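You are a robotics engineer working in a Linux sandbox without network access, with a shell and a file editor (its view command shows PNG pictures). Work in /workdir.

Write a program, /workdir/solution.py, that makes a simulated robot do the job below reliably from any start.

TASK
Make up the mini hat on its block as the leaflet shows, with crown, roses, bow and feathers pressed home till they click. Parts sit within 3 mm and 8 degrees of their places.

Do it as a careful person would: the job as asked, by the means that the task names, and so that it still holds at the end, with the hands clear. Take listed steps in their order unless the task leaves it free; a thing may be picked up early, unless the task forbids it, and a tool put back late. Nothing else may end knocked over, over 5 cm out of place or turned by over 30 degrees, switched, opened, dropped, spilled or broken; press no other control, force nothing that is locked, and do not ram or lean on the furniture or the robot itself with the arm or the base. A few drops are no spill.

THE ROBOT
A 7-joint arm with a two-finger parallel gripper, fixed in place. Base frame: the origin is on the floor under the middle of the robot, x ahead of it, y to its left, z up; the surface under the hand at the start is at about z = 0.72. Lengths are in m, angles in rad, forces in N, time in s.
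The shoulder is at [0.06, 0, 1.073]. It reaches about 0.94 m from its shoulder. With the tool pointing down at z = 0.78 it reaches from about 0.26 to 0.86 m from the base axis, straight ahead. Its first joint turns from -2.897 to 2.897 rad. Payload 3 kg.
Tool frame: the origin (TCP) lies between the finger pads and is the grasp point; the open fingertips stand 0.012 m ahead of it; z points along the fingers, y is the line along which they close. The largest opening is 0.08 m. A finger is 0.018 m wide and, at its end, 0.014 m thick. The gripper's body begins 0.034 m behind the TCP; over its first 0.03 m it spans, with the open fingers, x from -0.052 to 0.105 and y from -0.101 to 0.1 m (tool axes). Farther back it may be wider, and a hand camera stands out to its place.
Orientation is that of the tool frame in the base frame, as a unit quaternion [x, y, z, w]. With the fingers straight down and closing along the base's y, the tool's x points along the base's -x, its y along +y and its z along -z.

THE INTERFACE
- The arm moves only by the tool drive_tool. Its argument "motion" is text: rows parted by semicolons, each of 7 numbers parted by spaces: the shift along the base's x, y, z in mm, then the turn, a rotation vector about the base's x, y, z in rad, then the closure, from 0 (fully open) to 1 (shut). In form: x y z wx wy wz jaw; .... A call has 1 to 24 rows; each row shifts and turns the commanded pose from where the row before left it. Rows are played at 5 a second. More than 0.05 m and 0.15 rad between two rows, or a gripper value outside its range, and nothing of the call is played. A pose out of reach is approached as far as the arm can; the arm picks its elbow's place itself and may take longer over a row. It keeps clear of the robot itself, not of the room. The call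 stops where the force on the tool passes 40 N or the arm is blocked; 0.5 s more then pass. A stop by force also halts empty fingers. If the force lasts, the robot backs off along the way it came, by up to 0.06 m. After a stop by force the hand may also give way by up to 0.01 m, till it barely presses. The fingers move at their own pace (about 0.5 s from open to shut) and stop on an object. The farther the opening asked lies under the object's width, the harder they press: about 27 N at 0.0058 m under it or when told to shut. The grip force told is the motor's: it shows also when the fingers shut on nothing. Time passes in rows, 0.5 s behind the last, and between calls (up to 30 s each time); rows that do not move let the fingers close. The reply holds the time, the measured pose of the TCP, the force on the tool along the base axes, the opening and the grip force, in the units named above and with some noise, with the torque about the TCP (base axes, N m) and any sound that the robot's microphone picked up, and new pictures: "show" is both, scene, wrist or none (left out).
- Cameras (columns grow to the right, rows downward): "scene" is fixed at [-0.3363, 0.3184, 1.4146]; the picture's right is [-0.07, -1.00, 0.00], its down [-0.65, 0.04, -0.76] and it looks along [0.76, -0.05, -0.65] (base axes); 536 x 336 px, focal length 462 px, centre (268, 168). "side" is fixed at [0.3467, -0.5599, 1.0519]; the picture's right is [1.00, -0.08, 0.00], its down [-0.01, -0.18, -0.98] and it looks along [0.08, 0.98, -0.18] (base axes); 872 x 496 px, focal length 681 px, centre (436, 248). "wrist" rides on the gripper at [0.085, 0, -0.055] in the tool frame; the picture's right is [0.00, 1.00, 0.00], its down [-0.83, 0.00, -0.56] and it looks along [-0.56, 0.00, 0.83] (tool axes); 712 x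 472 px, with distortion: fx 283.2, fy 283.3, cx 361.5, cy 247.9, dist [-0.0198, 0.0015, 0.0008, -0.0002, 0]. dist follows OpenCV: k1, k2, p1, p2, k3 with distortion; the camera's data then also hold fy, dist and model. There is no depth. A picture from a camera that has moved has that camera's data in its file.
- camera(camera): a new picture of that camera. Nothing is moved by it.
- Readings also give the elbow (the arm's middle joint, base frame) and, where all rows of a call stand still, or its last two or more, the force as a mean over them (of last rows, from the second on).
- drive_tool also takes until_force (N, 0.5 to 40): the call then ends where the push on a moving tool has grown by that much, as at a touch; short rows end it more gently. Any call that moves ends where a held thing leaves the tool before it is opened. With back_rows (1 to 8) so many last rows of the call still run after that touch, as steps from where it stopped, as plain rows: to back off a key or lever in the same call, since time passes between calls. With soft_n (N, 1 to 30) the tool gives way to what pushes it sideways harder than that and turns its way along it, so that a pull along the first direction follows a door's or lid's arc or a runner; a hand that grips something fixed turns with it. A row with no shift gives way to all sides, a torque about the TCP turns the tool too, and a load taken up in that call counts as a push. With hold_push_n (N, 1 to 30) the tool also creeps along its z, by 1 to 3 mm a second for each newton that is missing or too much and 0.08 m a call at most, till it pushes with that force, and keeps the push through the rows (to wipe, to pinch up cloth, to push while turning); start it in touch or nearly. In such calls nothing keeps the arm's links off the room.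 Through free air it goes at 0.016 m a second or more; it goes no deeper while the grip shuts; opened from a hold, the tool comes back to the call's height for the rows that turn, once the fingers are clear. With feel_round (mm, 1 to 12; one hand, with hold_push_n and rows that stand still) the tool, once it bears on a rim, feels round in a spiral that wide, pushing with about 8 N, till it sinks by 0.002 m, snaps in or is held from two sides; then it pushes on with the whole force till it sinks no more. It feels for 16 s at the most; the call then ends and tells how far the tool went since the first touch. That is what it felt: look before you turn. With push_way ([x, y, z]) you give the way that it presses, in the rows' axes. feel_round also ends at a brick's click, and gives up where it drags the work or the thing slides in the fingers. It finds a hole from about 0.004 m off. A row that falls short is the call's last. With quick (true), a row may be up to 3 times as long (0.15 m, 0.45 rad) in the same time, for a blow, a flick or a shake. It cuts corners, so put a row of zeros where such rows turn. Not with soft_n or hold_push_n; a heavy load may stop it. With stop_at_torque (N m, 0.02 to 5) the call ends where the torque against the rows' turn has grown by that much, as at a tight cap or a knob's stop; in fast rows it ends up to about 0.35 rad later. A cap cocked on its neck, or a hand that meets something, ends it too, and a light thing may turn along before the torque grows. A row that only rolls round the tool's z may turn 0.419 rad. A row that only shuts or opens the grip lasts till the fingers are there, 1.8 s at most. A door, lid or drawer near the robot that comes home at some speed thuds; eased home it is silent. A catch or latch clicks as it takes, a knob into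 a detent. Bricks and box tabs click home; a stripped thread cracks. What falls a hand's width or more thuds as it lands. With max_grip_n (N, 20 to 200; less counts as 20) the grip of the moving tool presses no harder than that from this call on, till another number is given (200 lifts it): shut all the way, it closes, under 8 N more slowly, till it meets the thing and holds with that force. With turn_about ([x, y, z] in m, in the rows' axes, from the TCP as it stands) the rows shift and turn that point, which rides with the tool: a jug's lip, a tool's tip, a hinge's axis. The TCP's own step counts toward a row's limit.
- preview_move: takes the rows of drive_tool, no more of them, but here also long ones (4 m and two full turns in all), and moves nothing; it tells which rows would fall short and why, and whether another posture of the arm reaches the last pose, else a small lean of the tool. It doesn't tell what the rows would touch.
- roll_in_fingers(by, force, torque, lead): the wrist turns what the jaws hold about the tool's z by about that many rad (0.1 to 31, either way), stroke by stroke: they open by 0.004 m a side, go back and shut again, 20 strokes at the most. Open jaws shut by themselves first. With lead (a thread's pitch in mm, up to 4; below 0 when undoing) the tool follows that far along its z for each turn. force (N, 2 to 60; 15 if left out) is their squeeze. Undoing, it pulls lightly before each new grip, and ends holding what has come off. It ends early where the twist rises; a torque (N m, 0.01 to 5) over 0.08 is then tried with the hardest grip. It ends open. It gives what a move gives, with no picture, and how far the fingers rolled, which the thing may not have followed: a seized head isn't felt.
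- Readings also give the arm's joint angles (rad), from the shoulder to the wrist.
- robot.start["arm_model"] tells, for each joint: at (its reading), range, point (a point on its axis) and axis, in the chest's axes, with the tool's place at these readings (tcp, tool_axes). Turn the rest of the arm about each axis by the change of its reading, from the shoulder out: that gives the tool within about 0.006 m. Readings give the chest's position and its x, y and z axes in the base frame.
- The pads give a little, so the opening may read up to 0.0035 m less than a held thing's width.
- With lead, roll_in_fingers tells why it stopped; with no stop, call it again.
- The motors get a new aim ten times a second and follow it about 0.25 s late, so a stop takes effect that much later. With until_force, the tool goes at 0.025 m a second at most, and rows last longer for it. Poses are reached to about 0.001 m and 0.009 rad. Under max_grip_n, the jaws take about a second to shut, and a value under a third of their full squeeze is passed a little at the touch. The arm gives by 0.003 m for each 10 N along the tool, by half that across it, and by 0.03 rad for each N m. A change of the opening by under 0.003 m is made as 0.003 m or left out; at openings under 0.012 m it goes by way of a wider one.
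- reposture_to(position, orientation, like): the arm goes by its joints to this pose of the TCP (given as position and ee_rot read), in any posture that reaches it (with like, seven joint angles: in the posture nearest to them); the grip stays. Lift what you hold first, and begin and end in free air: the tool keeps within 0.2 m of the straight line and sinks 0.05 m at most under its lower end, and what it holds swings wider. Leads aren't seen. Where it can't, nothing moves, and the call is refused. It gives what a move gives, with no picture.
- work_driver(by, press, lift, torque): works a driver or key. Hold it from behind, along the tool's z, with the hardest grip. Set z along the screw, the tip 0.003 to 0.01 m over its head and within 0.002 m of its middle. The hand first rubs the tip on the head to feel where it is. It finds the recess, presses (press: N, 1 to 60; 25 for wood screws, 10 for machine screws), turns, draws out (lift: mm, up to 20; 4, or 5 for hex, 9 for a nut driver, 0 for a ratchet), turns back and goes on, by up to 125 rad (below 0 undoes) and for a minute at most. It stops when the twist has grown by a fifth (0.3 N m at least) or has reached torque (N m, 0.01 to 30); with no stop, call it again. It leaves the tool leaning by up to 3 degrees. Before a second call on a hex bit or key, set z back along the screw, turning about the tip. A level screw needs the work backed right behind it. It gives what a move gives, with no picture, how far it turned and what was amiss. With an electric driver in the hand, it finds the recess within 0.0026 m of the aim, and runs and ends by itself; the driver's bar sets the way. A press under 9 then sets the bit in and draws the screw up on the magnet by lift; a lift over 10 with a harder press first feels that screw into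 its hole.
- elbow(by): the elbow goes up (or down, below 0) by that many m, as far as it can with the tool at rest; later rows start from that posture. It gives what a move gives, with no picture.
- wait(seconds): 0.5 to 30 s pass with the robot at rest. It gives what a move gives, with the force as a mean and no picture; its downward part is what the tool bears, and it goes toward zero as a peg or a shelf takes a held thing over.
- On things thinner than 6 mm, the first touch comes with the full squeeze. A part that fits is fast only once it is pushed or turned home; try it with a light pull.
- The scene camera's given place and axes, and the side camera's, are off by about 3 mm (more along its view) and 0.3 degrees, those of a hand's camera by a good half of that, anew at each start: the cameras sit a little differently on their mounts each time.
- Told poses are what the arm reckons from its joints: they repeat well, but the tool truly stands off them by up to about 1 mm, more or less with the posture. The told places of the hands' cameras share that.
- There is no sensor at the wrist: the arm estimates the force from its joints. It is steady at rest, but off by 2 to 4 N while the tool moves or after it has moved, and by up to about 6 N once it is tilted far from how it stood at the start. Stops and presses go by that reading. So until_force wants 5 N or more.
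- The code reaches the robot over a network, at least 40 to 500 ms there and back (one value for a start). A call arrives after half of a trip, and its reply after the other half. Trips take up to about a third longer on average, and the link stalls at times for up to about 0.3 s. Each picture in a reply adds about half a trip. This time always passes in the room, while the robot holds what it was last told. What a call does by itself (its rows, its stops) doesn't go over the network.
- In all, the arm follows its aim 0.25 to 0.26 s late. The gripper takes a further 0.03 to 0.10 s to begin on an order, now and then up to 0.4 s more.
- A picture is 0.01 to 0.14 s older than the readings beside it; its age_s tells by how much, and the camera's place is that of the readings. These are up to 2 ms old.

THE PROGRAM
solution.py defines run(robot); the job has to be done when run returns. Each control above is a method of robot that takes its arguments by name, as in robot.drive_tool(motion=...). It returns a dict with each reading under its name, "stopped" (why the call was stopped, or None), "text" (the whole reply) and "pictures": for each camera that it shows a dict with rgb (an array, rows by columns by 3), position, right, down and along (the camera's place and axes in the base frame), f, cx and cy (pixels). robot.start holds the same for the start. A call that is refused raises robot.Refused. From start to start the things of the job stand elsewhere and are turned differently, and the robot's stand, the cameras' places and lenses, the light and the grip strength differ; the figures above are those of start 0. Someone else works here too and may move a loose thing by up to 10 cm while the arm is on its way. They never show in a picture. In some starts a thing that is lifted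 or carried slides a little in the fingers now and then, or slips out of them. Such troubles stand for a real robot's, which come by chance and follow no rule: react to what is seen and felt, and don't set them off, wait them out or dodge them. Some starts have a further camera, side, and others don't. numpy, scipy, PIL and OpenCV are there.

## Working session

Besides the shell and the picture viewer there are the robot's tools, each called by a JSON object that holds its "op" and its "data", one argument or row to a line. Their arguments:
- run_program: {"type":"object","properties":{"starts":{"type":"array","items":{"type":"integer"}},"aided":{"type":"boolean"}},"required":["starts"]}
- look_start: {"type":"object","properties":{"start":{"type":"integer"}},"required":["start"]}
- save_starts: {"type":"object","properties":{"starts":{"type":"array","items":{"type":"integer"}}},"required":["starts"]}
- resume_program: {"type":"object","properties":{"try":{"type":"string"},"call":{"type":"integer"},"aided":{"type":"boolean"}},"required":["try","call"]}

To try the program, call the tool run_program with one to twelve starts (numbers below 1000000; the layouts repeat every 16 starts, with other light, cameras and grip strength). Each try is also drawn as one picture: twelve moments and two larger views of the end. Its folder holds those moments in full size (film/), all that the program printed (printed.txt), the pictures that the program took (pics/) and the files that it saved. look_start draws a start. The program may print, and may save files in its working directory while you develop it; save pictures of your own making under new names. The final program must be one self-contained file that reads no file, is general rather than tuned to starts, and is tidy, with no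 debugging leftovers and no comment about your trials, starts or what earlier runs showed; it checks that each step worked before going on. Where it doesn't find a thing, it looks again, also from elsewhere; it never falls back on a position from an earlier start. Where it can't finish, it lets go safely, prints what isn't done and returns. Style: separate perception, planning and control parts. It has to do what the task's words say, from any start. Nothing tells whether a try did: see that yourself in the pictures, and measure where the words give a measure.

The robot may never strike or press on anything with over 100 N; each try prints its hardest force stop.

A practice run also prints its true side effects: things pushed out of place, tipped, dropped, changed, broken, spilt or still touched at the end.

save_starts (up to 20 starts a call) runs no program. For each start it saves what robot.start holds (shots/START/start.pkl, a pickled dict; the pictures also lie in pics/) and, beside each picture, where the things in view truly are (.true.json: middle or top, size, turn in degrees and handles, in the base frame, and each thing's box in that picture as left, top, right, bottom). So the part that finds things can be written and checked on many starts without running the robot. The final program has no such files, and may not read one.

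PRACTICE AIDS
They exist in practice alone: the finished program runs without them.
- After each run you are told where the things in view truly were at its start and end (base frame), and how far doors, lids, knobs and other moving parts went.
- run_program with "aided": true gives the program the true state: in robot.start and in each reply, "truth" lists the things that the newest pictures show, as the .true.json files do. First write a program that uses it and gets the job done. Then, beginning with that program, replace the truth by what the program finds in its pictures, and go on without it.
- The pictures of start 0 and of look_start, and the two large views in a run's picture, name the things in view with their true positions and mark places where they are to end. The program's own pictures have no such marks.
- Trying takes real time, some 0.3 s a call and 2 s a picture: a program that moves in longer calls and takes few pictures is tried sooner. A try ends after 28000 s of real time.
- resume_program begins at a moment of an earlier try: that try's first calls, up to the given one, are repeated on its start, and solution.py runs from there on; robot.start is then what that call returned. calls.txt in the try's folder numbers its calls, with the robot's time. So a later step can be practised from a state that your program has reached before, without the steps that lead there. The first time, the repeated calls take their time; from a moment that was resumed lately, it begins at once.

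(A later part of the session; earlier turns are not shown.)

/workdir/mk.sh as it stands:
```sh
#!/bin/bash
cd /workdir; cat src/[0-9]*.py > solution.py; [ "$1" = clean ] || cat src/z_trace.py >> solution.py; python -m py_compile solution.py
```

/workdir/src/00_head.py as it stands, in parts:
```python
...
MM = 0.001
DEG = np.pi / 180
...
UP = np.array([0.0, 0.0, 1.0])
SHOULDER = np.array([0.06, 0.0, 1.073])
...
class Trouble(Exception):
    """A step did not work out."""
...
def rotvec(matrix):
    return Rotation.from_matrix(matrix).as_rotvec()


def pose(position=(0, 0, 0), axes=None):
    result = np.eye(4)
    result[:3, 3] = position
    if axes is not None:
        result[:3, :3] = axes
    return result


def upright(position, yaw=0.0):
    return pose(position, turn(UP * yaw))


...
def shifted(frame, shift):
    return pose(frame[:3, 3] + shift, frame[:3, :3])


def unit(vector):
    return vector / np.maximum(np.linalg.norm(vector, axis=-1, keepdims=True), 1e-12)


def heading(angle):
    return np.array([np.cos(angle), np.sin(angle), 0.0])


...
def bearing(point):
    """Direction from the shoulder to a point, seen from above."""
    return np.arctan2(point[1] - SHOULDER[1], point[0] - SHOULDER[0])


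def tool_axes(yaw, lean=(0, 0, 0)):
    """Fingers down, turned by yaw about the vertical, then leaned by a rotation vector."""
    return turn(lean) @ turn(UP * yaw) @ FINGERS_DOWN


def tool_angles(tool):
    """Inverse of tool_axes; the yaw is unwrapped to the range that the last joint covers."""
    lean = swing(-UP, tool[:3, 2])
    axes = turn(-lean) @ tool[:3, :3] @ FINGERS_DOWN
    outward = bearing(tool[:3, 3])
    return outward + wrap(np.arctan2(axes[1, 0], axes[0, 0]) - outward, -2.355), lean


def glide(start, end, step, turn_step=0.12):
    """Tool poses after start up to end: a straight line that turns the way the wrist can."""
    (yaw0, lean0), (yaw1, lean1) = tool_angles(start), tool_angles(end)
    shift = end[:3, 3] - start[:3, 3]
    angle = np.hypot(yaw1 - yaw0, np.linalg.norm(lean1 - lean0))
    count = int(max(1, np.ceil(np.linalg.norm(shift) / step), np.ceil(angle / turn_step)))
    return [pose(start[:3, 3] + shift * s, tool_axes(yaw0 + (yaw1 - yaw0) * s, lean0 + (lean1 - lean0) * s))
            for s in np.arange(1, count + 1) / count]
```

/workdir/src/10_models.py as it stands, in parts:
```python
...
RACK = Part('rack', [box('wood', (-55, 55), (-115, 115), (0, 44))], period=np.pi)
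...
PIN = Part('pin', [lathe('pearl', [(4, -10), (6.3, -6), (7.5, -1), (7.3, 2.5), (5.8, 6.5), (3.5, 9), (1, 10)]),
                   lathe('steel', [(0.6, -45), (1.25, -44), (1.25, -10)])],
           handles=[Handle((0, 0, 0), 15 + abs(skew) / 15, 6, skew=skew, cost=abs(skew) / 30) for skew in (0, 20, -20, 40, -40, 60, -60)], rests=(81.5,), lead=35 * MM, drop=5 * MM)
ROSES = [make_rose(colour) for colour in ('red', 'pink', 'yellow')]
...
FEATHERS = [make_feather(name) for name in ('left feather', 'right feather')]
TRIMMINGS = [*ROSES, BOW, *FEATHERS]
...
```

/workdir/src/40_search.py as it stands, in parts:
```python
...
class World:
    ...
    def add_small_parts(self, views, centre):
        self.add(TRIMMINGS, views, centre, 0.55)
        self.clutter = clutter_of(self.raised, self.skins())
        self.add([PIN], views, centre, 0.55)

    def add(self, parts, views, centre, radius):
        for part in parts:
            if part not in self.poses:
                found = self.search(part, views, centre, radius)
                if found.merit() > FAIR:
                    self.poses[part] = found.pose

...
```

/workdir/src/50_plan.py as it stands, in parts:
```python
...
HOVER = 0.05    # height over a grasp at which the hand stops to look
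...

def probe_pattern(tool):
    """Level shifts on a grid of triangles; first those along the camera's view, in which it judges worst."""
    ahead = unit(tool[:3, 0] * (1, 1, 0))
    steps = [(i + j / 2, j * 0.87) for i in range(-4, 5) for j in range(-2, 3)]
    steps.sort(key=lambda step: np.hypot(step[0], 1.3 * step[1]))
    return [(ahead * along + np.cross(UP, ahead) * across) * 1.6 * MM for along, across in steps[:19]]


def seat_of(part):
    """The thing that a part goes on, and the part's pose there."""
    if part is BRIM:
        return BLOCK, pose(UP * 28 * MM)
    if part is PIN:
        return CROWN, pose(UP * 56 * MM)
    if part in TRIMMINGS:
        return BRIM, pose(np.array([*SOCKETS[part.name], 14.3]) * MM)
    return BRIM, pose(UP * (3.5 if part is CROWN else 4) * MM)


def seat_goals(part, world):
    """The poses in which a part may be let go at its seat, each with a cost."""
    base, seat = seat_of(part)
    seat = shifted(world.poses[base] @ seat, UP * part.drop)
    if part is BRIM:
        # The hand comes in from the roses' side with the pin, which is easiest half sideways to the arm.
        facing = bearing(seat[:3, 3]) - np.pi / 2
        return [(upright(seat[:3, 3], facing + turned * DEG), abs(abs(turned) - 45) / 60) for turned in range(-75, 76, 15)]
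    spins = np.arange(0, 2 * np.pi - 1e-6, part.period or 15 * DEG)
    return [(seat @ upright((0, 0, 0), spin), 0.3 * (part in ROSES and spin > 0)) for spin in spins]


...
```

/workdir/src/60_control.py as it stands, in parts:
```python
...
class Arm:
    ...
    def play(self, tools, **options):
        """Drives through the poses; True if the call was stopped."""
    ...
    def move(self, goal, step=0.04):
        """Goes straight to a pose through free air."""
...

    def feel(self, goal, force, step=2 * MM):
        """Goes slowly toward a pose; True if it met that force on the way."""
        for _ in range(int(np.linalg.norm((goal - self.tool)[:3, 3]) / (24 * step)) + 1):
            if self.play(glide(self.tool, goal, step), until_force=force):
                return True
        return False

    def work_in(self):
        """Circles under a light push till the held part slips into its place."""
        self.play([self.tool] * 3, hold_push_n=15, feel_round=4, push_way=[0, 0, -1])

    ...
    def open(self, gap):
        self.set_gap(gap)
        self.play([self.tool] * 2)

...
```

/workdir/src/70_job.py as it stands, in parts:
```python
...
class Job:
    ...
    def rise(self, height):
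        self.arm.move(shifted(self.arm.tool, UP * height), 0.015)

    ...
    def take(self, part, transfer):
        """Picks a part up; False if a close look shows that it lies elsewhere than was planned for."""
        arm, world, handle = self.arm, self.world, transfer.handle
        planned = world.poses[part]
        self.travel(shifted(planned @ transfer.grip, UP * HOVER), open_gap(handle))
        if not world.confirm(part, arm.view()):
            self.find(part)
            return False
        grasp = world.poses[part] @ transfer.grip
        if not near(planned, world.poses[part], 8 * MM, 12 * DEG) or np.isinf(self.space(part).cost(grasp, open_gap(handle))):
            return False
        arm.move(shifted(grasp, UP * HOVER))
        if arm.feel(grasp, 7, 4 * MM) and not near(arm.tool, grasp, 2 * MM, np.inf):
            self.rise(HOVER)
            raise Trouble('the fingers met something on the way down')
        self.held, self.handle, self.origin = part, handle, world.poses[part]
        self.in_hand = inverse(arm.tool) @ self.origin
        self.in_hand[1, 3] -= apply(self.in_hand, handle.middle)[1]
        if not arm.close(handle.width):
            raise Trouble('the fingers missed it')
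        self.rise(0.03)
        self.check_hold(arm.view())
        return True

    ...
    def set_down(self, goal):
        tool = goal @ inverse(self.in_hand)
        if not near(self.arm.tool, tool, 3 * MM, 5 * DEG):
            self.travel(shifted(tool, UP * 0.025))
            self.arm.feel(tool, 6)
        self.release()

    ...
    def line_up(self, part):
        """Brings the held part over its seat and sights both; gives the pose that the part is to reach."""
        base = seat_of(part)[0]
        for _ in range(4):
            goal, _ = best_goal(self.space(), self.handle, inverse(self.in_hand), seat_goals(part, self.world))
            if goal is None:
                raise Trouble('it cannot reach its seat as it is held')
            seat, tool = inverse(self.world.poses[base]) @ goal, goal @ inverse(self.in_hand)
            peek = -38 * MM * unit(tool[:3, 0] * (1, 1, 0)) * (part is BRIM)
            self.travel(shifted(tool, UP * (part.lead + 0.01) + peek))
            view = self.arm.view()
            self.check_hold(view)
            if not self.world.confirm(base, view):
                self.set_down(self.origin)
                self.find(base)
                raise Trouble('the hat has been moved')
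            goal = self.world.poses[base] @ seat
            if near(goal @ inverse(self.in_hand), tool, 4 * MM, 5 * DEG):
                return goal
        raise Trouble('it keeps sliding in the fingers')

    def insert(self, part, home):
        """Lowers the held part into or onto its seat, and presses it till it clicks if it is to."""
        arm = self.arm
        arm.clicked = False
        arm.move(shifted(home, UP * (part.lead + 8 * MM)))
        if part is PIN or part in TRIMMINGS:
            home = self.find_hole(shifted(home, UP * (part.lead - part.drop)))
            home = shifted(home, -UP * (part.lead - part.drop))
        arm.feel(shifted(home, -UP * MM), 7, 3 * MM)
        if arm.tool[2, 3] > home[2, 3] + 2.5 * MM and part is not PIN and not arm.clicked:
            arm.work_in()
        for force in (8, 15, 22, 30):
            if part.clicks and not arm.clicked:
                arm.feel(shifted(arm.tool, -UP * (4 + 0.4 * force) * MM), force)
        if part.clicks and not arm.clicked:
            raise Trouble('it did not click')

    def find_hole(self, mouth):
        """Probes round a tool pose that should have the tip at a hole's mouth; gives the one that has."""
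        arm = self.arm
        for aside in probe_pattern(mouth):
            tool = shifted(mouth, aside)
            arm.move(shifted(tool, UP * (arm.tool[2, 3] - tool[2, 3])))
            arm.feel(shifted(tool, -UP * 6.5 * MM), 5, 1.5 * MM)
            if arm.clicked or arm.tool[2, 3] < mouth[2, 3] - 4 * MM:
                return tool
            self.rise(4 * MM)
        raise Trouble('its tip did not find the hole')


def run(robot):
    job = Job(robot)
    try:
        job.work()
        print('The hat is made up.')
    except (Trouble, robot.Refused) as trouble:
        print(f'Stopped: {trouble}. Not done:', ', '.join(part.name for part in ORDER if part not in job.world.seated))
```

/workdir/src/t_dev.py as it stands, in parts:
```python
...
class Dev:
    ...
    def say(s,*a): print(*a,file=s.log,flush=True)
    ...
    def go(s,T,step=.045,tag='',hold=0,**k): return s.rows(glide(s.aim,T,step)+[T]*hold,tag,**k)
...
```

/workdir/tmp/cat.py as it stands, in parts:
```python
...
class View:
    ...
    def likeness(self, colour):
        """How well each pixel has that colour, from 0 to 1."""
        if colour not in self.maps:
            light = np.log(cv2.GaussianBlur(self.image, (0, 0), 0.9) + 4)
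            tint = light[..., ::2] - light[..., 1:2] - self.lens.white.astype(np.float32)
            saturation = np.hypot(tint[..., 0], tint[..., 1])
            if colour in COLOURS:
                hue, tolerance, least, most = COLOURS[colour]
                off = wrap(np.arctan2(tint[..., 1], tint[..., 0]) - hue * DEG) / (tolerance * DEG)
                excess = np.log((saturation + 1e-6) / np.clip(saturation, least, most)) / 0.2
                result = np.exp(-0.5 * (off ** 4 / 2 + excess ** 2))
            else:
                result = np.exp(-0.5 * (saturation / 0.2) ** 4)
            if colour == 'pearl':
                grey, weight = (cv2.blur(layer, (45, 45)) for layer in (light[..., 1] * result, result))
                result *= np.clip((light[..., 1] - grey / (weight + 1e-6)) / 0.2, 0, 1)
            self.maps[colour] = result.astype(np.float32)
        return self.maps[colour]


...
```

```bash
cd /workdir && cat > ed.py <<'E'
def sub(name,*pairs):
    import glob
    p=glob.glob(f'/workdir/src/{name}*.py')[0]; s=open(p).read()
    for a,b in zip(pairs[::2],pairs[1::2]):
        assert s.count(a)==1,(s.count(a),a); s=s.replace(a,b)
    open(p,'w').write(s)
def between(name,a,b,new):
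    import glob
    p=glob.glob(f'/workdir/src/{name}*.py')[0]; s=open(p).read()
    i=s.index(a); j=s.index(b,i) if b else len(s); open(p,'w').write(s[:i]+new+s[j:])
E
python - <<'E'
from ed import *
sub('00','turn_step=0.12','turn_step=0.135')
sub('20','''                grey, weight = (cv2.blur(layer, (45, 45)) for layer in (light[..., 1] * result, result))
                result *= np.clip((light[..., 1] - grey / (weight + 1e-6)) / 0.2, 0, 1)
''','''                # On the grey table it stands out by being lighter; elsewhere by having no colour.
                grey, weight = (cv2.blur(layer, (45, 45)) for layer in (light[..., 1] * result, result))
                lighter = np.maximum(light[..., 1] - grey / (weight + 1e-6), 0)
                result *= np.minimum((lighter + np.maximum(0.4 - cv2.blur(result, (91, 91)), 0)) / 0.2, 1)
''')
between('50','def probe_pattern','def seat_of','''def next_probe(tool, misses):
    """The level shift of the tool that is likeliest to bring a tip over its hole, after those that missed."""
    ahead = unit(tool[:3, 0] * (1, 1, 0))
    along, across = np.meshgrid(*[np.arange(-24, 25) * 0.25] * 2)
    shifts = (along[..., None] * ahead + across[..., None] * np.cross(UP, ahead)) * MM
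    chance = (1 + (along / 2.2) ** 2 + (across / 1.5) ** 2) ** -3     # the camera judges worst along its view
    for miss in misses:
        chance *= 1 - 0.9 * np.exp(-(np.linalg.norm((shifts - miss)[..., :2], axis=-1) / (1.3 * MM)) ** 4)
    return shifts.reshape(-1, 3)[np.argmax(cv2.GaussianBlur(chance, (0, 0), 3))]


''')
sub('50',"0.3 * (part in ROSES and spin > 0)","0.7 * (part in ROSES and spin > 0)")
sub('40','''        self.add(TRIMMINGS, views, centre, 0.55)
''','''        self.add(FEATHERS, views, centre, 0.55)
        for feather in filter(self.in_rack, FEATHERS):
            # Only the feathers show which way round the rack stands.
            if self.poses[feather][:3, 0] @ self.poses[RACK][:3, 0] < 0:
                self.poses[RACK] = self.poses[RACK] @ upright((0, 0, 0), np.pi)
        self.add(TRIMMINGS, views, centre, 0.55)
''')
between('60','    def feel(','    def work_in','''    def lower(self, goal, force, step=2 * MM):
        """Goes over a pose and slowly down to it; True if it met that force on the way."""
        for _ in range(int((self.tool - goal)[2, 3] / (20 * step)) + 1):
            over = shifted(goal, UP * max((self.tool - goal)[2, 3] - step, 0))
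            if self.play(glide(self.tool, over, 4 * MM) + glide(over, goal, step), until_force=force):
                return True
        return False

''')
sub('70','''        arm.move(shifted(grasp, UP * HOVER))
        if arm.feel(grasp, 7, 4 * MM)''','''        arm.move(shifted(grasp, UP * (HOVER - 0.01)))
        if arm.lower(grasp, 7, 4 * MM)''','self.arm.feel(tool, 6)','self.arm.lower(tool, 6, 3 * MM)','part.lead + 0.01) + peek','part.lead + 0.016) + peek')
between('70','    def insert(','def run(','''    def insert(self, part, home):
        """Lowers the held part into or onto its seat, and presses it till it clicks if it is to."""
        arm = self.arm
        arm.clicked = False
        if part is PIN or part in TRIMMINGS:
            home = shifted(home, self.find_hole(shifted(home, UP * (part.lead - part.drop))))
        else:
            arm.move(shifted(home, UP * (part.lead + 6 * MM)))
        if not arm.clicked:
            arm.lower(shifted(home, -UP * MM), 7, 3 * MM)
        if arm.tool[2, 3] > home[2, 3] + 2.5 * MM and part is not PIN and not arm.clicked:
            arm.work_in()
        for force in (8, 15, 22, 30):
            if part.clicks and not arm.clicked:
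                arm.lower(shifted(arm.tool, -UP * (4 + 0.4 * force) * MM), force)
        if part.clicks and not arm.clicked:
            raise Trouble('it did not click')

    def find_hole(self, mouth):
        """Probes about a tool pose that should have the tip at a hole's mouth; gives the shift at which it has."""
        arm, misses = self.arm, []
        for _ in range(20):
            tool = shifted(mouth, next_probe(mouth, misses))
            arm.lower(shifted(tool, UP * ((arm.tool - tool)[2, 3] - (4 if misses else 10) * MM)), 5, 4 * MM)
            arm.lower(shifted(tool, -UP * 6.5 * MM), 5, 1.5 * MM)
            shift = (arm.tool - mouth)[:3, 3]
            if arm.clicked or shift[2] < -4 * MM:
                return shift * (1, 1, 0)
            misses.append(shift)
            self.rise(8 * MM)
        raise Trouble('its tip did not find the hole')


''')
E
./mk.sh; cat > lg.sh <<'E'
#!/bin/bash
# brief of a run: troubles, probes, weak fits
for d in "$@"; do d=$(ls -d /workdir/runs/$d*); python /workdir/brief.py $d; done
E
cat > brief.py <<'E'
import sys,re
d=sys.argv[1]; L=open(d+'/log.txt').read().split('\n'); out=[]; part='survey'; probes={}; weak=[]
for l in L:
    if l.startswith('> mount') or l.startswith('> stage'): part=l[8:]
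    if l.startswith(('!!','Traceback','END','> find','> stage')) or 'Error' in l or 'REFUSED' in l or 'preview short' in l or 'out of reach,' in l or ('STOP' in l and 'it sank' not in l) or ("'heard'" in l and 'snap' not in l): out.append(re.sub(r"F \[.*?\] ",'',l.strip())[:190])
    if "'until_force': 5} UF" in l: probes[part]=probes.get(part,0)+1
    if 'feel_round' in l: probes[part+'*']=probes.get(part+'*',0)+1
    m=re.match(r'  (search|confirm|confirm_seated) (.*?) (True|False|\[).*m(\d\.\d\d)',l)
    if m and float(m[4])<.45: weak.append('%s %s %s'%(m[1][:1]+m[1][8:9],m[2],m[4]))
t=[l for l in L if l.startswith('   #') and 'preview' not in l]
print('==',d.split('/')[-1],t[-1].split()[1] if t else '',probes,'weak:',', '.join(weak)); 
for l in out[:int(sys.argv[2]) if len(sys.argv)>2 else 14]: print('  ',l)
if len(out)>14: print('   ...',len(out),out[-2:])
E
chmod +x lg.sh; ./lg.sh 020
```

```text
== 020_start6 517s {'brim*': 1, 'crown*': 1, 'left feather': 1, 'right feather': 1, 'pin': 2} weak: s left feather 0.44, s right feather 0.43, c brim 0.03, c left feather 0.44
   > find brim
   > stage pin
   !! The hat is made up.
   END cpu 79s views 65 calls 305
```

{"op": "run_program", "data": {
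  "starts": [0,1,2,3],
  "aided": true
}}

```text
start 0: the program crashed; ended at 392 s after 288 calls; force stops 0; side effects: none; picture: runs/021_start0/film.png
truly, at the start (base frame, m): hat block middle [0.374, 0.213, 0.749], turned -43.0 degrees; straw hat brim middle [0.195, 0.391, 0.729], turned -80.0 degrees; hat band middle [0.275, 0.565, 0.726], turned 63.0 degrees; pearl hatpin middle [0.4, 0.526, 0.725], turned -23.0 degrees; straw hat crown middle [0.53, 0.323, 0.743], turned -170.0 degrees; hat feather middle [0.645, 0.273, 0.799], turned -43.0 degrees; hat rose middle [0.562, 0.104, 0.769], turned -43.0 degrees; hat rose middle [0.559, 0.189, 0.769], turned -43.0 degrees; hat rose middle [0.518, 0.145, 0.769], turned -43.0 degrees; hat bow middle [0.603, 0.149, 0.768], turned -43.0 degrees; hat feather middle [0.689, 0.232, 0.799], turned -43.0 degrees; trimmings block middle [0.601, 0.191, 0.742], turned -43.0 degrees
truly, at the end (base frame, m): hat block middle [0.374, 0.213, 0.749], turned -43.0 degrees; straw hat brim middle [0.374, 0.212, 0.757], turned -102.0 degrees; hat band middle [0.374, 0.212, 0.759], turned 65.0 degrees; pearl hatpin middle [0.4, 0.526, 0.725], turned -23.0 degrees; straw hat crown middle [0.374, 0.212, 0.775], turned 163.0 degrees; hat feather middle [0.392, 0.157, 0.798], turned -103.0 degrees; hat rose middle [0.371, 0.264, 0.767], turned -103.0 degrees; hat rose middle [0.332, 0.244, 0.767], turned -102.0 degrees; hat rose middle [0.323, 0.201, 0.767], turned -102.0 degrees; hat bow middle [0.35, 0.166, 0.766], turned -102.0 degrees; hat feather middle [0.41, 0.241, 0.798], turned -102.0 degrees; trimmings block middle [0.601, 0.191, 0.742], turned -43.0 degrees; mini hat leaflet middle [0.579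, 0.537, 0.853], turned -45.0 degrees
bow: it slipped out of the fingers
Traceback (most recent call last):
  File "solution.py", line 1516, in run
    try: _run(_Robot(robot))
         ~~~~^^^^^^^^^^^^^^^
  File "solution.py", line 1438, in run
    job.work()
    ~~~~~~~~^^
  File "solution.py", line 1211, in work
    self.attempt(self.mount, part)
    ~~~~~~~~~~~~^^^^^^^^^^^^^^^^^^
  File "solution.py", line 1218, in attempt
    return step(part)
  File "solution.py", line 1481, in g
    t0 = _tm.process_time(); r = f(s, *a, **k)
                                 ~^^^^^^^^^^^^
  File "solution.py", line 1371, in mount
    self.stage(part)
    ~~~~~~~~~~^^^^^^
  File "solution.py", line 1481, in g
    t0 = _tm.process_time(); r = f(s, *a, **k)
                                 ~^^^^^^^^^^^^
  File "solution.py", line 1354, in stage
    transfer = self.plan(part, staging_goals(part, self.world, self.banned), False)
  File "solution.py", line 1481, in g
    t0 = _tm.process_time(); r = f(s, *a, **k)
                                 ~^^^^^^^^^^^^
  File "solution.py", line 1288, in plan
    transfer = best_transfer(part, self.world.poses[part], goals, self.space(part), seating)
  File "solution.py", line 1055, in best_transfer
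    least = costs + np.min([cost + open_cost(goal @ grips, release_gap(handle)) for goal, cost in goals], axis=0)
                    ~~~~~~^^^^^^^^^^^^^^^^^^^^^^^^^^^^^^^^^^^^^^^^^^^^^^^^^^^^^^^^^^^^^^^^^^^^^^^^^^^^^^^^^^^^^^^
ValueError: zero-size array to reduction operation minimum which has no identity

start 1: the program ran to its end; ended at 383 s after 250 calls; force stops 0; side effects: none; picture: runs/021_start1/film.png
truly, at the start (base frame, m): hat block middle [0.425, 0.431, 0.749], turned -3.0 degrees; straw hat brim middle [0.207, 0.518, 0.729], turned 65.0 degrees; hat band middle [0.282, 0.736, 0.726], turned -78.0 degrees; pearl hatpin middle [0.376, 0.264, 0.725], turned 114.0 degrees; straw hat crown middle [0.309, 0.311, 0.743], turned 33.0 degrees; hat feather middle [0.617, 0.365, 0.799], turned -46.0 degrees; hat rose middle [0.523, 0.202, 0.769], turned -46.0 degrees; hat rose middle [0.525, 0.287, 0.769], turned -46.0 degrees; hat rose middle [0.482, 0.246, 0.769], turned -46.0 degrees; hat bow middle [0.566, 0.244, 0.768], turned -46.0 degrees; hat feather middle [0.658, 0.322, 0.799], turned -46.0 degrees; trimmings block middle [0.567, 0.286, 0.742], turned -46.0 degrees; mini hat leaflet middle [0.559, 0.621, 0.853], turned -46.0 degrees
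truly, at the end (base frame, m): hat block middle [0.425, 0.431, 0.749], turned -3.0 degrees; straw hat brim middle [0.424, 0.43, 0.757], turned 5.0 degrees; hat band middle [0.424, 0.43, 0.759], turned -104.0 degrees; pearl hatpin middle [0.376, 0.264, 0.725], turned 114.0 degrees; straw hat crown middle [0.424, 0.43, 0.775], turned 23.0 degrees; hat feather middle [0.386, 0.457, 0.798], turned 5.0 degrees; hat rose middle [0.375, 0.413, 0.767], turned 4.0 degrees; hat rose middle [0.406, 0.381, 0.767], turned 5.0 degrees; hat rose middle [0.45, 0.385, 0.767], turned 5.0 degrees; hat bow middle [0.475, 0.421, 0.766], turned -175.0 degrees; hat feather middle [0.471, 0.464, 0.798], turned 4.0 degrees; mini hat leaflet middle [0.559, 0.621, 0.853], turned -46.0 degrees; trimmings block middle [0.567, 0.286, 0.742], turned -46.0 degrees
pin: the hand has no way to take it
pin: the hand has no way to take it
pin: the hand has no way to take it
pin: the hand has no way to take it
pin: the hand has no way to take it
pin: the hand has no way to take it
pin: the hand has no way to take it
Stopped: gave up on the pin. Not done: pin

start 2: the program ran to its end; ended at 1399 s after 846 calls; force stops 0; side effects: none; picture: runs/021_start2/film.png
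truly, at the start (base frame, m): hat block middle [0.316, 0.468, 0.749], turned -165.0 degrees; straw hat brim middle [0.046, 0.618, 0.729], turned -139.0 degrees; hat band middle [0.122, 0.494, 0.726], turned 72.0 degrees; pearl hatpin middle [0.229, 0.315, 0.725], turned 39.0 degrees; straw hat crown middle [0.185, 0.388, 0.743], turned 73.0 degrees; hat feather middle [0.498, 0.42, 0.799], turned -50.0 degrees; hat rose middle [0.395, 0.263, 0.769], turned -50.0 degrees; hat rose middle [0.402, 0.348, 0.769], turned -50.0 degrees; hat rose middle [0.356, 0.309, 0.769], turned -50.0 degrees; hat bow middle [0.441, 0.302, 0.768], turned -50.0 degrees; hat feather middle [0.537, 0.374, 0.799], turned -50.0 degrees; trimmings block middle [0.444, 0.344, 0.742], turned -50.0 degrees
truly, at the end (base frame, m): hat block middle [0.316, 0.468, 0.749], turned -165.0 degrees; straw hat brim middle [0.316, 0.469, 0.757], turned -72.0 degrees; hat band middle [0.316, 0.468, 0.759], turned 58.0 degrees; pearl hatpin middle [0.229, 0.315, 0.725], turned 39.0 degrees; straw hat crown middle [0.316, 0.469, 0.775], turned 61.0 degrees; hat feather middle [0.543, 0.441, 0.726], turned 41.0 degrees; hat rose middle [0.288, 0.512, 0.767], turned -74.0 degrees; hat rose middle [0.264, 0.475, 0.767], turned -73.0 degrees; hat rose middle [0.277, 0.433, 0.767], turned -73.0 degrees; hat bow middle [0.318, 0.417, 0.766], turned -73.0 degrees; hat feather middle [0.334, 0.512, 0.798], turned -70.0 degrees; trimmings block middle [0.444, 0.344, 0.742], turned -50.0 degrees; mini hat leaflet middle [0.478, 0.653, 0.853], turned -45.0 degrees
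right feather: it is nowhere to be seen
right feather: it did not click
right feather: it is nowhere to be seen
right feather: it is nowhere to be seen
right feather: it is nowhere to be seen
right feather: it is nowhere to be seen
right feather: it is nowhere to be seen
Stopped: gave up on the right feather. Not done: right feather, pin

start 3: the program ran to its end; ended at 640 s after 327 calls; force stops 0; side effects: none; picture: runs/021_start3/film.png
truly, at the start (base frame, m): hat block middle [0.446, 0.291, 0.749], turned 160.0 degrees; straw hat brim middle [0.158, 0.485, 0.729], turned 160.0 degrees; hat band middle [0.28, 0.34, 0.726], turned -177.0 degrees; pearl hatpin middle [0.54, 0.381, 0.725], turned 144.0 degrees; straw hat crown middle [0.344, 0.441, 0.743], turned -12.0 degrees; hat feather middle [0.607, 0.245, 0.799], turned -42.0 degrees; hat rose middle [0.527, 0.075, 0.769], turned -42.0 degrees; hat rose middle [0.522, 0.16, 0.769], turned -42.0 degrees; hat rose middle [0.482, 0.115, 0.769], turned -42.0 degrees; hat bow middle [0.567, 0.12, 0.768], turned -42.0 degrees; hat feather middle [0.652, 0.205, 0.799], turned -42.0 degrees; trimmings block middle [0.564, 0.163, 0.742], turned -42.0 degrees; mini hat leaflet middle [0.596, 0.532, 0.853], turned -45.0 degrees
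truly, at the end (base frame, m): hat block middle [0.445, 0.291, 0.749], turned 160.0 degrees; straw hat brim middle [0.446, 0.29, 0.757], turned -9.0 degrees; hat band middle [0.445, 0.29, 0.759], turned 54.0 degrees; pearl hatpin middle [0.446, 0.289, 0.79], turned -158.0 degrees; straw hat crown middle [0.446, 0.29, 0.775], turned -81.0 degrees; hat feather middle [0.416, 0.325, 0.798], turned -9.0 degrees; hat rose middle [0.394, 0.285, 0.767], turned -9.0 degrees; hat rose middle [0.417, 0.247, 0.767], turned -10.0 degrees; hat rose middle [0.46, 0.24, 0.767], turned -10.0 degrees; hat bow middle [0.493, 0.269, 0.766], turned 173.0 degrees; hat feather middle [0.5, 0.311, 0.798], turned -9.0 degrees; trimmings block middle [0.564, 0.162, 0.742], turned -42.0 degrees; mini hat leaflet middle [0.596, 0.532, 0.853], turned -45.0 degrees
The hat is made up.
```

```bash
cd /workdir; ./lg.sh 021 022 023 024
```

```text
== 021_start0 384s {'right feather': 5} weak: s right feather 0.44, c left feather 0.42Traceback (most recent call last):
  File "/workdir/brief.py", line 12, in <module>
    for l in out[:int(sys.argv[2]) if len(sys.argv)>2 else 14]: print('  ',l)
                  ~~~^^^^^^^^^^^^^
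ValueError: invalid literal for int() with base 10: '/workdir/runs/021_start1'
ls: cannot access '/workdir/runs/022*': No such file or directory
Traceback (most recent call last):
  File "/workdir/brief.py", line 2, in <module>
    d=sys.argv[1]; L=open(d+'/log.txt').read().split('\n'); out=[]; part='survey'; probes={}; weak=[]
      ~~~~~~~~^^^
IndexError: list index out of range
ls: cannot access '/workdir/runs/023*': No such file or directory
Traceback (most recent call last):
  File "/workdir/brief.py", line 2, in <module>
    d=sys.argv[1]; L=open(d+'/log.txt').read().split('\n'); out=[]; part='survey'; probes={}; weak=[]
      ~~~~~~~~^^^
IndexError: list index out of range
ls: cannot access '/workdir/runs/024*': No such file or directory
Traceback (most recent call last):
  File "/workdir/brief.py", line 2, in <module>
    d=sys.argv[1]; L=open(d+'/log.txt').read().split('\n'); out=[]; part='survey'; probes={}; weak=[]
      ~~~~~~~~^^^
IndexError: list index out of range
```

```bash
cd /workdir && cat > lg.sh <<'E'
#!/bin/bash
for d in $(ls -dtr /workdir/runs/$1*); do python /workdir/brief.py $d $2; done
E
./lg.sh 021; for s in 0 1 2 3; do ls -l --time-style=+%T runs/021_start$s/v*.pkl | awk '{print $6}' | sort | sed -n '1p;$p' | tr '\n' ' '; echo; done
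```

```text
== 021_start0 384s {'right feather': 5} weak: s right feather 0.44, c left feather 0.42
   #178 262s [603.0 147.5 811.1 y122 l0] g0.0  STOP stopped in row 3: the held thing left the tool; the commanded pose is now the measured one
   !! bow: it slipped out of the fingers
   > find bow
   #267 preview short: row 15, 16 (row 15: the arm would meet the robot's body; short by 0.091 m and 0.035 rad; another posture of the arm reaches the last pose)
   #269 preview short: row 16, 17 (row 16: the arm would meet the robot's body; short by 0.097 m and 0.0 rad; another posture of the arm reaches the last pose)
   #271 preview short: row 14, 15, 16 (row 14: the arm would meet the robot's body; short by 0.022 m and 0.314 rad; another posture of the arm reaches the last pos
   #273 preview short: row 14, 15, 16 (row 14: joint 2, 7 at its end (1 is at the shoulder); short by 0.008 m and 0.122 rad; another posture of the arm reaches the
   #275 preview short: row 15, 16, 17 (row 15: joint 2, 7 at its end (1 is at the shoulder); short by 0.025 m and 0.401 rad; another posture of the arm reaches the
   #277 preview short: row 14, 15, 16 (row 14: the arm would meet the robot's body; short by 0.042 m and 0.576 rad; another posture of the arm reaches the last pos
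   #279 preview short: row 13, 15, 16 (row 13: the arm would meet the robot's body; short by 0.007 m and 0.087 rad; another posture of the arm reaches the last pos
   #281 preview short: row 15 (row 15: the arm would meet the robot's body; short by 0.05 m and 0.0 rad; another posture of the arm reaches the last pose)
   #283 preview short: row 12 (row 12: the arm would meet the robot's body; short by 0.008 m and 0.087 rad; another posture of the arm reaches the last pose)
   #285 preview short: row 13, 15 (row 13: the arm would meet the robot's body; short by 0.025 m and 0.314 rad; another posture of the arm reaches the last pose)
   #287 preview short: row 13, 15 (row 13: the arm would meet the robot's body; short by 0.011 m and 0.122 rad; another posture of the arm reaches the last pose)
   ... 18 ['ValueError: zero-size array to reduction operation minimum which has no identity', 'END cpu 79s views 58 calls 288']
== 021_start1 365s {'bow': 1, 'left feather': 1, 'right feather': 2} weak: s right feather 0.44, s pin 0.37, c right feather 0.37
   #243 preview short: row 4, 5 (row 4: the arm would meet the robot's body; short by 0.096 m and 0.0 rad; another posture of the arm reaches the last pose)
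   #244 preview short: row 4, 5 (row 4: the arm would meet the robot's body; short by 0.096 m and 0.0 rad; no clear posture reaches the last pose from here; it doe
   > stage pin
   #245 preview short: row 5 (row 5: the arm would meet the robot's body; short by 0.023 m and 0.0 rad; another posture of the arm reaches the last pose)
   #246 preview short: row 5 (row 5: the arm would meet the robot's body; short by 0.023 m and 0.0 rad; another posture of the arm reaches the last pose)
   #247 preview short: row 5 (row 5: the arm would meet the robot's body; short by 0.023 m and 0.0 rad; another posture of the arm reaches the last pose)
   #248 preview short: row 5 (row 5: the arm would meet the robot's body; short by 0.023 m and 0.0 rad; another posture of the arm reaches the last pose)
   #249 preview short: row 4, 5, 6 (row 4: joint 4 at its end (1 is at the shoulder); short by 0.011 m and 0.052 rad; another posture of the arm reaches the last p
   #250 preview short: row 4, 5, 6 (row 4: joint 4 at its end (1 is at the shoulder); short by 0.011 m and 0.052 rad; another posture of the arm reaches the last p
   !! pin: the hand has no way to take it
   > stage pin
   !! pin: the hand has no way to take it
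   > stage pin
   !! pin: the hand has no way to take it
   ... 24 ['!! Stopped: gave up on the pin. Not done: pin', 'END cpu 172s views 54 calls 250']
== 021_start3 640s {'brim*': 1, 'bow': 2, 'right feather': 2, 'pin': 6} weak: s left feather 0.41, s right feather 0.41, s red rose 0.44, s pink rose 0.42, c red rose 0.43, c pin 0.03, s pin 0.40, s pin 0.35, c pin 0.39, cs pin 0.44
   > find pin
   > stage pin
   !! The hat is made up.
   END cpu 84s views 70 calls 327
== 021_start2 1399s {'yellow rose': 2, 'right feather': 9} weak: s left feather 0.40, s right feather 0.37, s pin 0.33, c right feather 0.30, s right feather 0.35, s right feather 0.35, s right feather 0.44, s right feather 0.41, c right feather 0.42, c right feather 0.08, s right feather 0.07, s right feather 0.26, s right feather 0.03, s right feather 0.15, s right feather 0.15, s right feather 0.25, s right feather 0.05, s right feather 0.16, s right feather 0.16, s right feather 0.26, s right feather 0.04, s right feather 0.13, s right feather 0.13, s pin 0.41, s right feather 0.25, s right feather 0.06, s right feather 0.15, s right feather 0.15, s pin 0.44, s right feather 0.24, s right feather 0.04, s right feather 0.12, s right feather 0.12
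   > find right feather
   !! right feather: it is nowhere to be seen
   > find right feather
   !! right feather: it did not click
   > find right feather
   !! right feather: it is nowhere to be seen
   > find right feather
   #549 preview short: row 4 (row 4: joint 1 at its end (1 is at the shoulder); short by 0.032 m and 0.541 rad; another posture of the arm reaches the last pose)
   !! right feather: it is nowhere to be seen
   > find right feather
   #628 preview short: row 4 (row 4: joint 1 at its end (1 is at the shoulder); short by 0.035 m and 0.611 rad; another posture of the arm reaches the last pose)
   !! right feather: it is nowhere to be seen
   > find right feather
   #706 preview short: row 4 (row 4: joint 1 at its end (1 is at the shoulder); short by 0.033 m and 0.593 rad; another posture of the arm reaches the last pose)
   ... 20 ['!! Stopped: gave up on the right feather. Not done: right feather, pin', 'END cpu 239s views 229 calls 846']
12:11:04 12:22:51 
12:11:06 12:21:59 
12:11:05 12:46:27 
12:11:01 12:28:01 
```

```bash
cd /workdir && grep -n "plan\|search pin" runs/021_start1/log.txt | tail -12 | cut -c1-200; sed -n '/> mount pin/,$p' runs/021_start0/log.txt | grep "plan\|#28[5-8]" | cut -c1-220; grep "plan" runs/021_start0/log.txt | head -2 | cut -c1-200
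cat > src/t_body.py <<'E'
def run(robot):
    d=Dev(robot)
    def prev(P):
        a=d.aim; out=[]
        for T in P:
            for p in glide(a,T,.3,.7):
                out.append(' '.join('%.5f'%v for v in [*(p[:3,3]-a[:3,3])*1000,*rotvec(p[:3,:3]@a[:3,:3].T),0])); a=p
        return robot.preview_move(motion=';'.join(out))
    d.say(robot.start['arm_model']); d.say(robot.start['pictures']['scene']['position'])
    for b in (0,25,45,70,90):
        line='b%d '%b
        for y in (-90,0,45,90,180):
            lo,hi=.2,.5
            for k in range(6):
                r=(lo+hi)/2; T=pose(SHOULDER*(1,1,0)+heading(b*DEG)*r+UP*.735,tool_axes((b+y)*DEG))
                t=prev([pose(SHOULDER*(1,1,0)+heading(b*DEG)*.5+UP*.9,T[:3,:3]),shifted(T,UP*.1),T])
                if 'would fall short' in t: lo=r; why=t['would fall short']
                else: hi=r
            line+=' y%d:%.3f%s'%(y,hi,'b' if 'body' in why else 'j')
        d.say(line)
E
cat src/00_head.py src/t_dev.py src/t_body.py > solution.py
```

```text
343:  plan None (0.4s)
345:  plan None (0.4s)
349:  plan None (0.4s)
351:  plan None (0.4s)
355:  plan None (0.4s)
357:  plan None (0.5s)
361:  plan None (0.5s)
363:  plan None (0.4s)
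367:  plan None (0.4s)
369:  plan None (0.4s)
373:  plan None (0.4s)
375:  plan None (0.5s)
  plan pink rose cost 0.5 h[ 0.  0. 11.] grip [0. 0. 6.] at [559.5 188.6 781.0 y27 l0] to [333.0 242.6 779.4 y-53 l0] (0.6s)
  plan yellow rose cost 0.5 h[ 0.  0. 11.] grip [0. 0. 6.] at [518.5 145.2 781.0 y75 l0] to [324.3 199.9 779.4 y-4 l0] (0.4s)
  plan bow cost 0.6 h[0. 0. 9.] grip [0. 0. 8.] at [603.5 148.0 781.0 y123 l0] to [351.3 165.5 779.4 y49 l0] (0.1s)
  plan bow cost 0.6 h[0. 0. 9.] grip [0. 0. 8.] at [603.7 148.2 781.0 y117 l0] to [351.3 165.5 779.4 y49 l0] (0.1s)
  plan left feather cost 0.3 h[ 3.  0. 52.] grip [0. 0. 0.] at [687.3 235.1 816.0 y114 l0] to [412.5 244.4 814.4 y43 l0] (0.0s)
  plan right feather cost 0.6 h[ 3.  0. 52.] grip [0. 0. 0.] at [643.8 276.4 816.0 y114 l0] to [394.6 160.5 814.2 y53 l0] (0.0s)
   #285 preview short: row 13, 15 (row 13: the arm would meet the robot's body; short by 0.025 m and 0.314 rad; another posture of the arm reaches the last pose)
   #287 preview short: row 13, 15 (row 13: the arm would meet the robot's body; short by 0.011 m and 0.122 rad; another posture of the arm reaches the last pose)
  plan None (7.3s)
    transfer = self.plan(part, staging_goals(part, self.world, self.banned), False)
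  File "solution.py", line 1288, in plan
  plan brim cost 0.7 h[ 0.  0. 11.] grip [0. 0. 8.] at [195.7 389.9 739.0 y29 l0] to [374.8 212.1 767.0 y45 l0] (0.4s)
  plan crown cost 0.1 h[ 0.  0. 30.] grip [0. 0. 0.] at [529.9 322.7 750.0 y71 l0] to [374.6 212.3 781.5 y45 l0] (0.2s)
```

{"op": "run_program", "data": {
  "starts": [1],
  "aided": true
}}

```text
start 1: the program ran to its end; ended at 21 s after 150 calls; force stops 0; side effects: none; picture: runs/022_start1/film.png
truly, at the start (base frame, m): hat block middle [0.425, 0.431, 0.749], turned -3.0 degrees; straw hat brim middle [0.207, 0.518, 0.729], turned 65.0 degrees; hat band middle [0.282, 0.736, 0.726], turned -78.0 degrees; pearl hatpin middle [0.376, 0.264, 0.725], turned 114.0 degrees; straw hat crown middle [0.309, 0.311, 0.743], turned 33.0 degrees; hat feather middle [0.617, 0.365, 0.799], turned -46.0 degrees; hat rose middle [0.523, 0.202, 0.769], turned -46.0 degrees; hat rose middle [0.525, 0.287, 0.769], turned -46.0 degrees; hat rose middle [0.482, 0.246, 0.769], turned -46.0 degrees; hat bow middle [0.566, 0.244, 0.768], turned -46.0 degrees; hat feather middle [0.658, 0.322, 0.799], turned -46.0 degrees; trimmings block middle [0.567, 0.286, 0.742], turned -46.0 degrees; mini hat leaflet middle [0.559, 0.621, 0.853], turned -46.0 degrees
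truly, at the end (base frame, m): hat block middle [0.425, 0.431, 0.749], turned -3.0 degrees; straw hat brim middle [0.207, 0.518, 0.729], turned 65.0 degrees; hat band middle [0.282, 0.736, 0.726], turned -78.0 degrees; pearl hatpin middle [0.376, 0.264, 0.725], turned 114.0 degrees; straw hat crown middle [0.309, 0.311, 0.743], turned 33.0 degrees; hat feather middle [0.617, 0.365, 0.799], turned -46.0 degrees; hat rose middle [0.523, 0.202, 0.769], turned -46.0 degrees; hat rose middle [0.525, 0.287, 0.769], turned -46.0 degrees; hat rose middle [0.482, 0.246, 0.769], turned -46.0 degrees; hat bow middle [0.566, 0.244, 0.768], turned -46.0 degrees; hat feather middle [0.658, 0.322, 0.799], turned -46.0 degrees; trimmings block middle [0.567, 0.286, 0.742], turned -46.0 degrees; mini hat leaflet middle [0.559, 0.621, 0.853], turned -46.0 degrees
```

```bash
cd /workdir && cat runs/022_start1/log.txt | cut -c1-1500
```

```text
{'at': [0.78906, -0.27262, 0.00873, 2.474, 0.00367, 0.94003, 0.79517], 'range': [[-2.86234, 2.86234], [-1.72788, 1.72788], [-2.86234, 2.86234], [0.10472, 3.03687], [-2.86234, 2.86234], [-0.57596, 3.12414], [-3.64774, 2.07694]], 'point': [[0.06, 0.0, 0.0], [0.06, 0.0, 0.0], [0.0, -0.0604, 0.3043], [0.0555, -0.0035, 0.3265], [0.3064, 0.253, 0.1668], [0.3064, 0.253, 0.1668], [0.368, 0.3159, 0.0598]], 'axis': [[0.0, 0.0, 1.0], [-0.7097, 0.7046, 0.0], [-0.1897, -0.1911, 0.9631], [-0.7155, 0.6986, -0.0024], [0.5652, 0.577, -0.5895], [-0.714, 0.7001, 0.0006], [-0.0003, 0.0006, -1.0]], 'slides': [False, False, False, False, False, False, False], 'tcp': [0.368, 0.3159, -0.0402], 'tool_axes': [[-1.0, -0.0001, 0.0003], [-0.0001, 1.0, 0.0006], [-0.0003, 0.0006, -1.0]]}
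[ 0.3797 -0.3684  1.3367]
b0  y-90:0.289j y0:0.256j y45:0.298j y90:0.298j y180:0.298j
b25  y-90:0.266j y0:0.298j y45:0.298j y90:0.266b y180:0.294j
b45  y-90:0.266b y0:0.298j y45:0.294j y90:0.294j y180:0.294j
b70  y-90:0.294b y0:0.298j y45:0.298j y90:0.294b y180:0.298j
b90  y-90:0.298j y0:0.294j y45:0.298j y90:0.298j y180:0.298j
```

```bash
cd /workdir && cat > src/t_post.py <<'E'
def run(robot):
    d=Dev(robot)
    def T(b,r,y,z=.92): return pose(SHOULDER*(1,1,0)+heading(b*DEG)*r+UP*z,tool_axes((b+y)*DEG))
    def show(tag,r):
        t0=d.last['t']; d.last=r; d.aim=d.tool; d.say('SHOW',tag,'dt %.1f'%(r['t']-t0),r['position'],r['joint angles'],r['elbow'],{k:v for k,v in r.items() if k not in('t','position','ee_rot','ft_force','ft_torque','finger_gap','finger_force','joint angles','elbow','chest position','chest axes','text','pictures','truth')})
    def loop(n):
        for k in range(n):
            d.go(T(20,.6,125)); d.go(T(45,.42,-50)); d.go(T(45,.42,-50,.86)); d.go(T(45,.42,-50)); d.say('SHOW loop',d.last['joint angles'],d.last['elbow'])
    loop(3); show('elbow',robot.elbow(by=.1)); show('elbow',robot.elbow(by=.1))
    d.go(T(20,.6,125));  show('at',d.last); show('elbow',robot.elbow(by=.1))
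    loop(3)
    q=list(d.last['joint angles']); b=bearing(d.tool[:3,3]); q[0]=b;q[2]=q[4]=0;q[6]=b-tool_angles(d.tool)[0]
    show('repost %s'%np.round(q,2),robot.reposture_to(position=d.last['position'],orientation=d.last['ee_rot'],like=q))
    loop(1)
E
cat src/00_head.py src/t_dev.py src/t_post.py > solution.py
```

```text
(no output)
```

{"op": "run_program", "data": {
  "starts": [1],
  "aided": true
}}

```text
start 1: the program ran to its end; ended at 85 s after 33 calls; force stops 0; side effects: none; picture: runs/023_start1/film.png
truly, at the start (base frame, m): hat block middle [0.425, 0.431, 0.749], turned -3.0 degrees; straw hat brim middle [0.207, 0.518, 0.729], turned 65.0 degrees; hat band middle [0.282, 0.736, 0.726], turned -78.0 degrees; pearl hatpin middle [0.376, 0.264, 0.725], turned 114.0 degrees; straw hat crown middle [0.309, 0.311, 0.743], turned 33.0 degrees; hat feather middle [0.617, 0.365, 0.799], turned -46.0 degrees; hat rose middle [0.523, 0.202, 0.769], turned -46.0 degrees; hat rose middle [0.525, 0.287, 0.769], turned -46.0 degrees; hat rose middle [0.482, 0.246, 0.769], turned -46.0 degrees; hat bow middle [0.566, 0.244, 0.768], turned -46.0 degrees; hat feather middle [0.658, 0.322, 0.799], turned -46.0 degrees; trimmings block middle [0.567, 0.286, 0.742], turned -46.0 degrees; mini hat leaflet middle [0.559, 0.621, 0.853], turned -46.0 degrees
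truly, at the end (base frame, m): hat block middle [0.425, 0.431, 0.749], turned -3.0 degrees; straw hat brim middle [0.207, 0.518, 0.729], turned 65.0 degrees; hat band middle [0.282, 0.736, 0.726], turned -78.0 degrees; pearl hatpin middle [0.376, 0.264, 0.725], turned 114.0 degrees; straw hat crown middle [0.309, 0.311, 0.743], turned 33.0 degrees; hat feather middle [0.617, 0.365, 0.799], turned -46.0 degrees; hat rose middle [0.523, 0.202, 0.769], turned -46.0 degrees; hat rose middle [0.525, 0.287, 0.769], turned -46.0 degrees; hat rose middle [0.482, 0.246, 0.769], turned -46.0 degrees; hat bow middle [0.566, 0.244, 0.768], turned -46.0 degrees; hat feather middle [0.658, 0.322, 0.799], turned -46.0 degrees; trimmings block middle [0.567, 0.286, 0.742], turned -46.0 degrees; mini hat leaflet middle [0.559, 0.621, 0.853], turned -46.0 degrees
```

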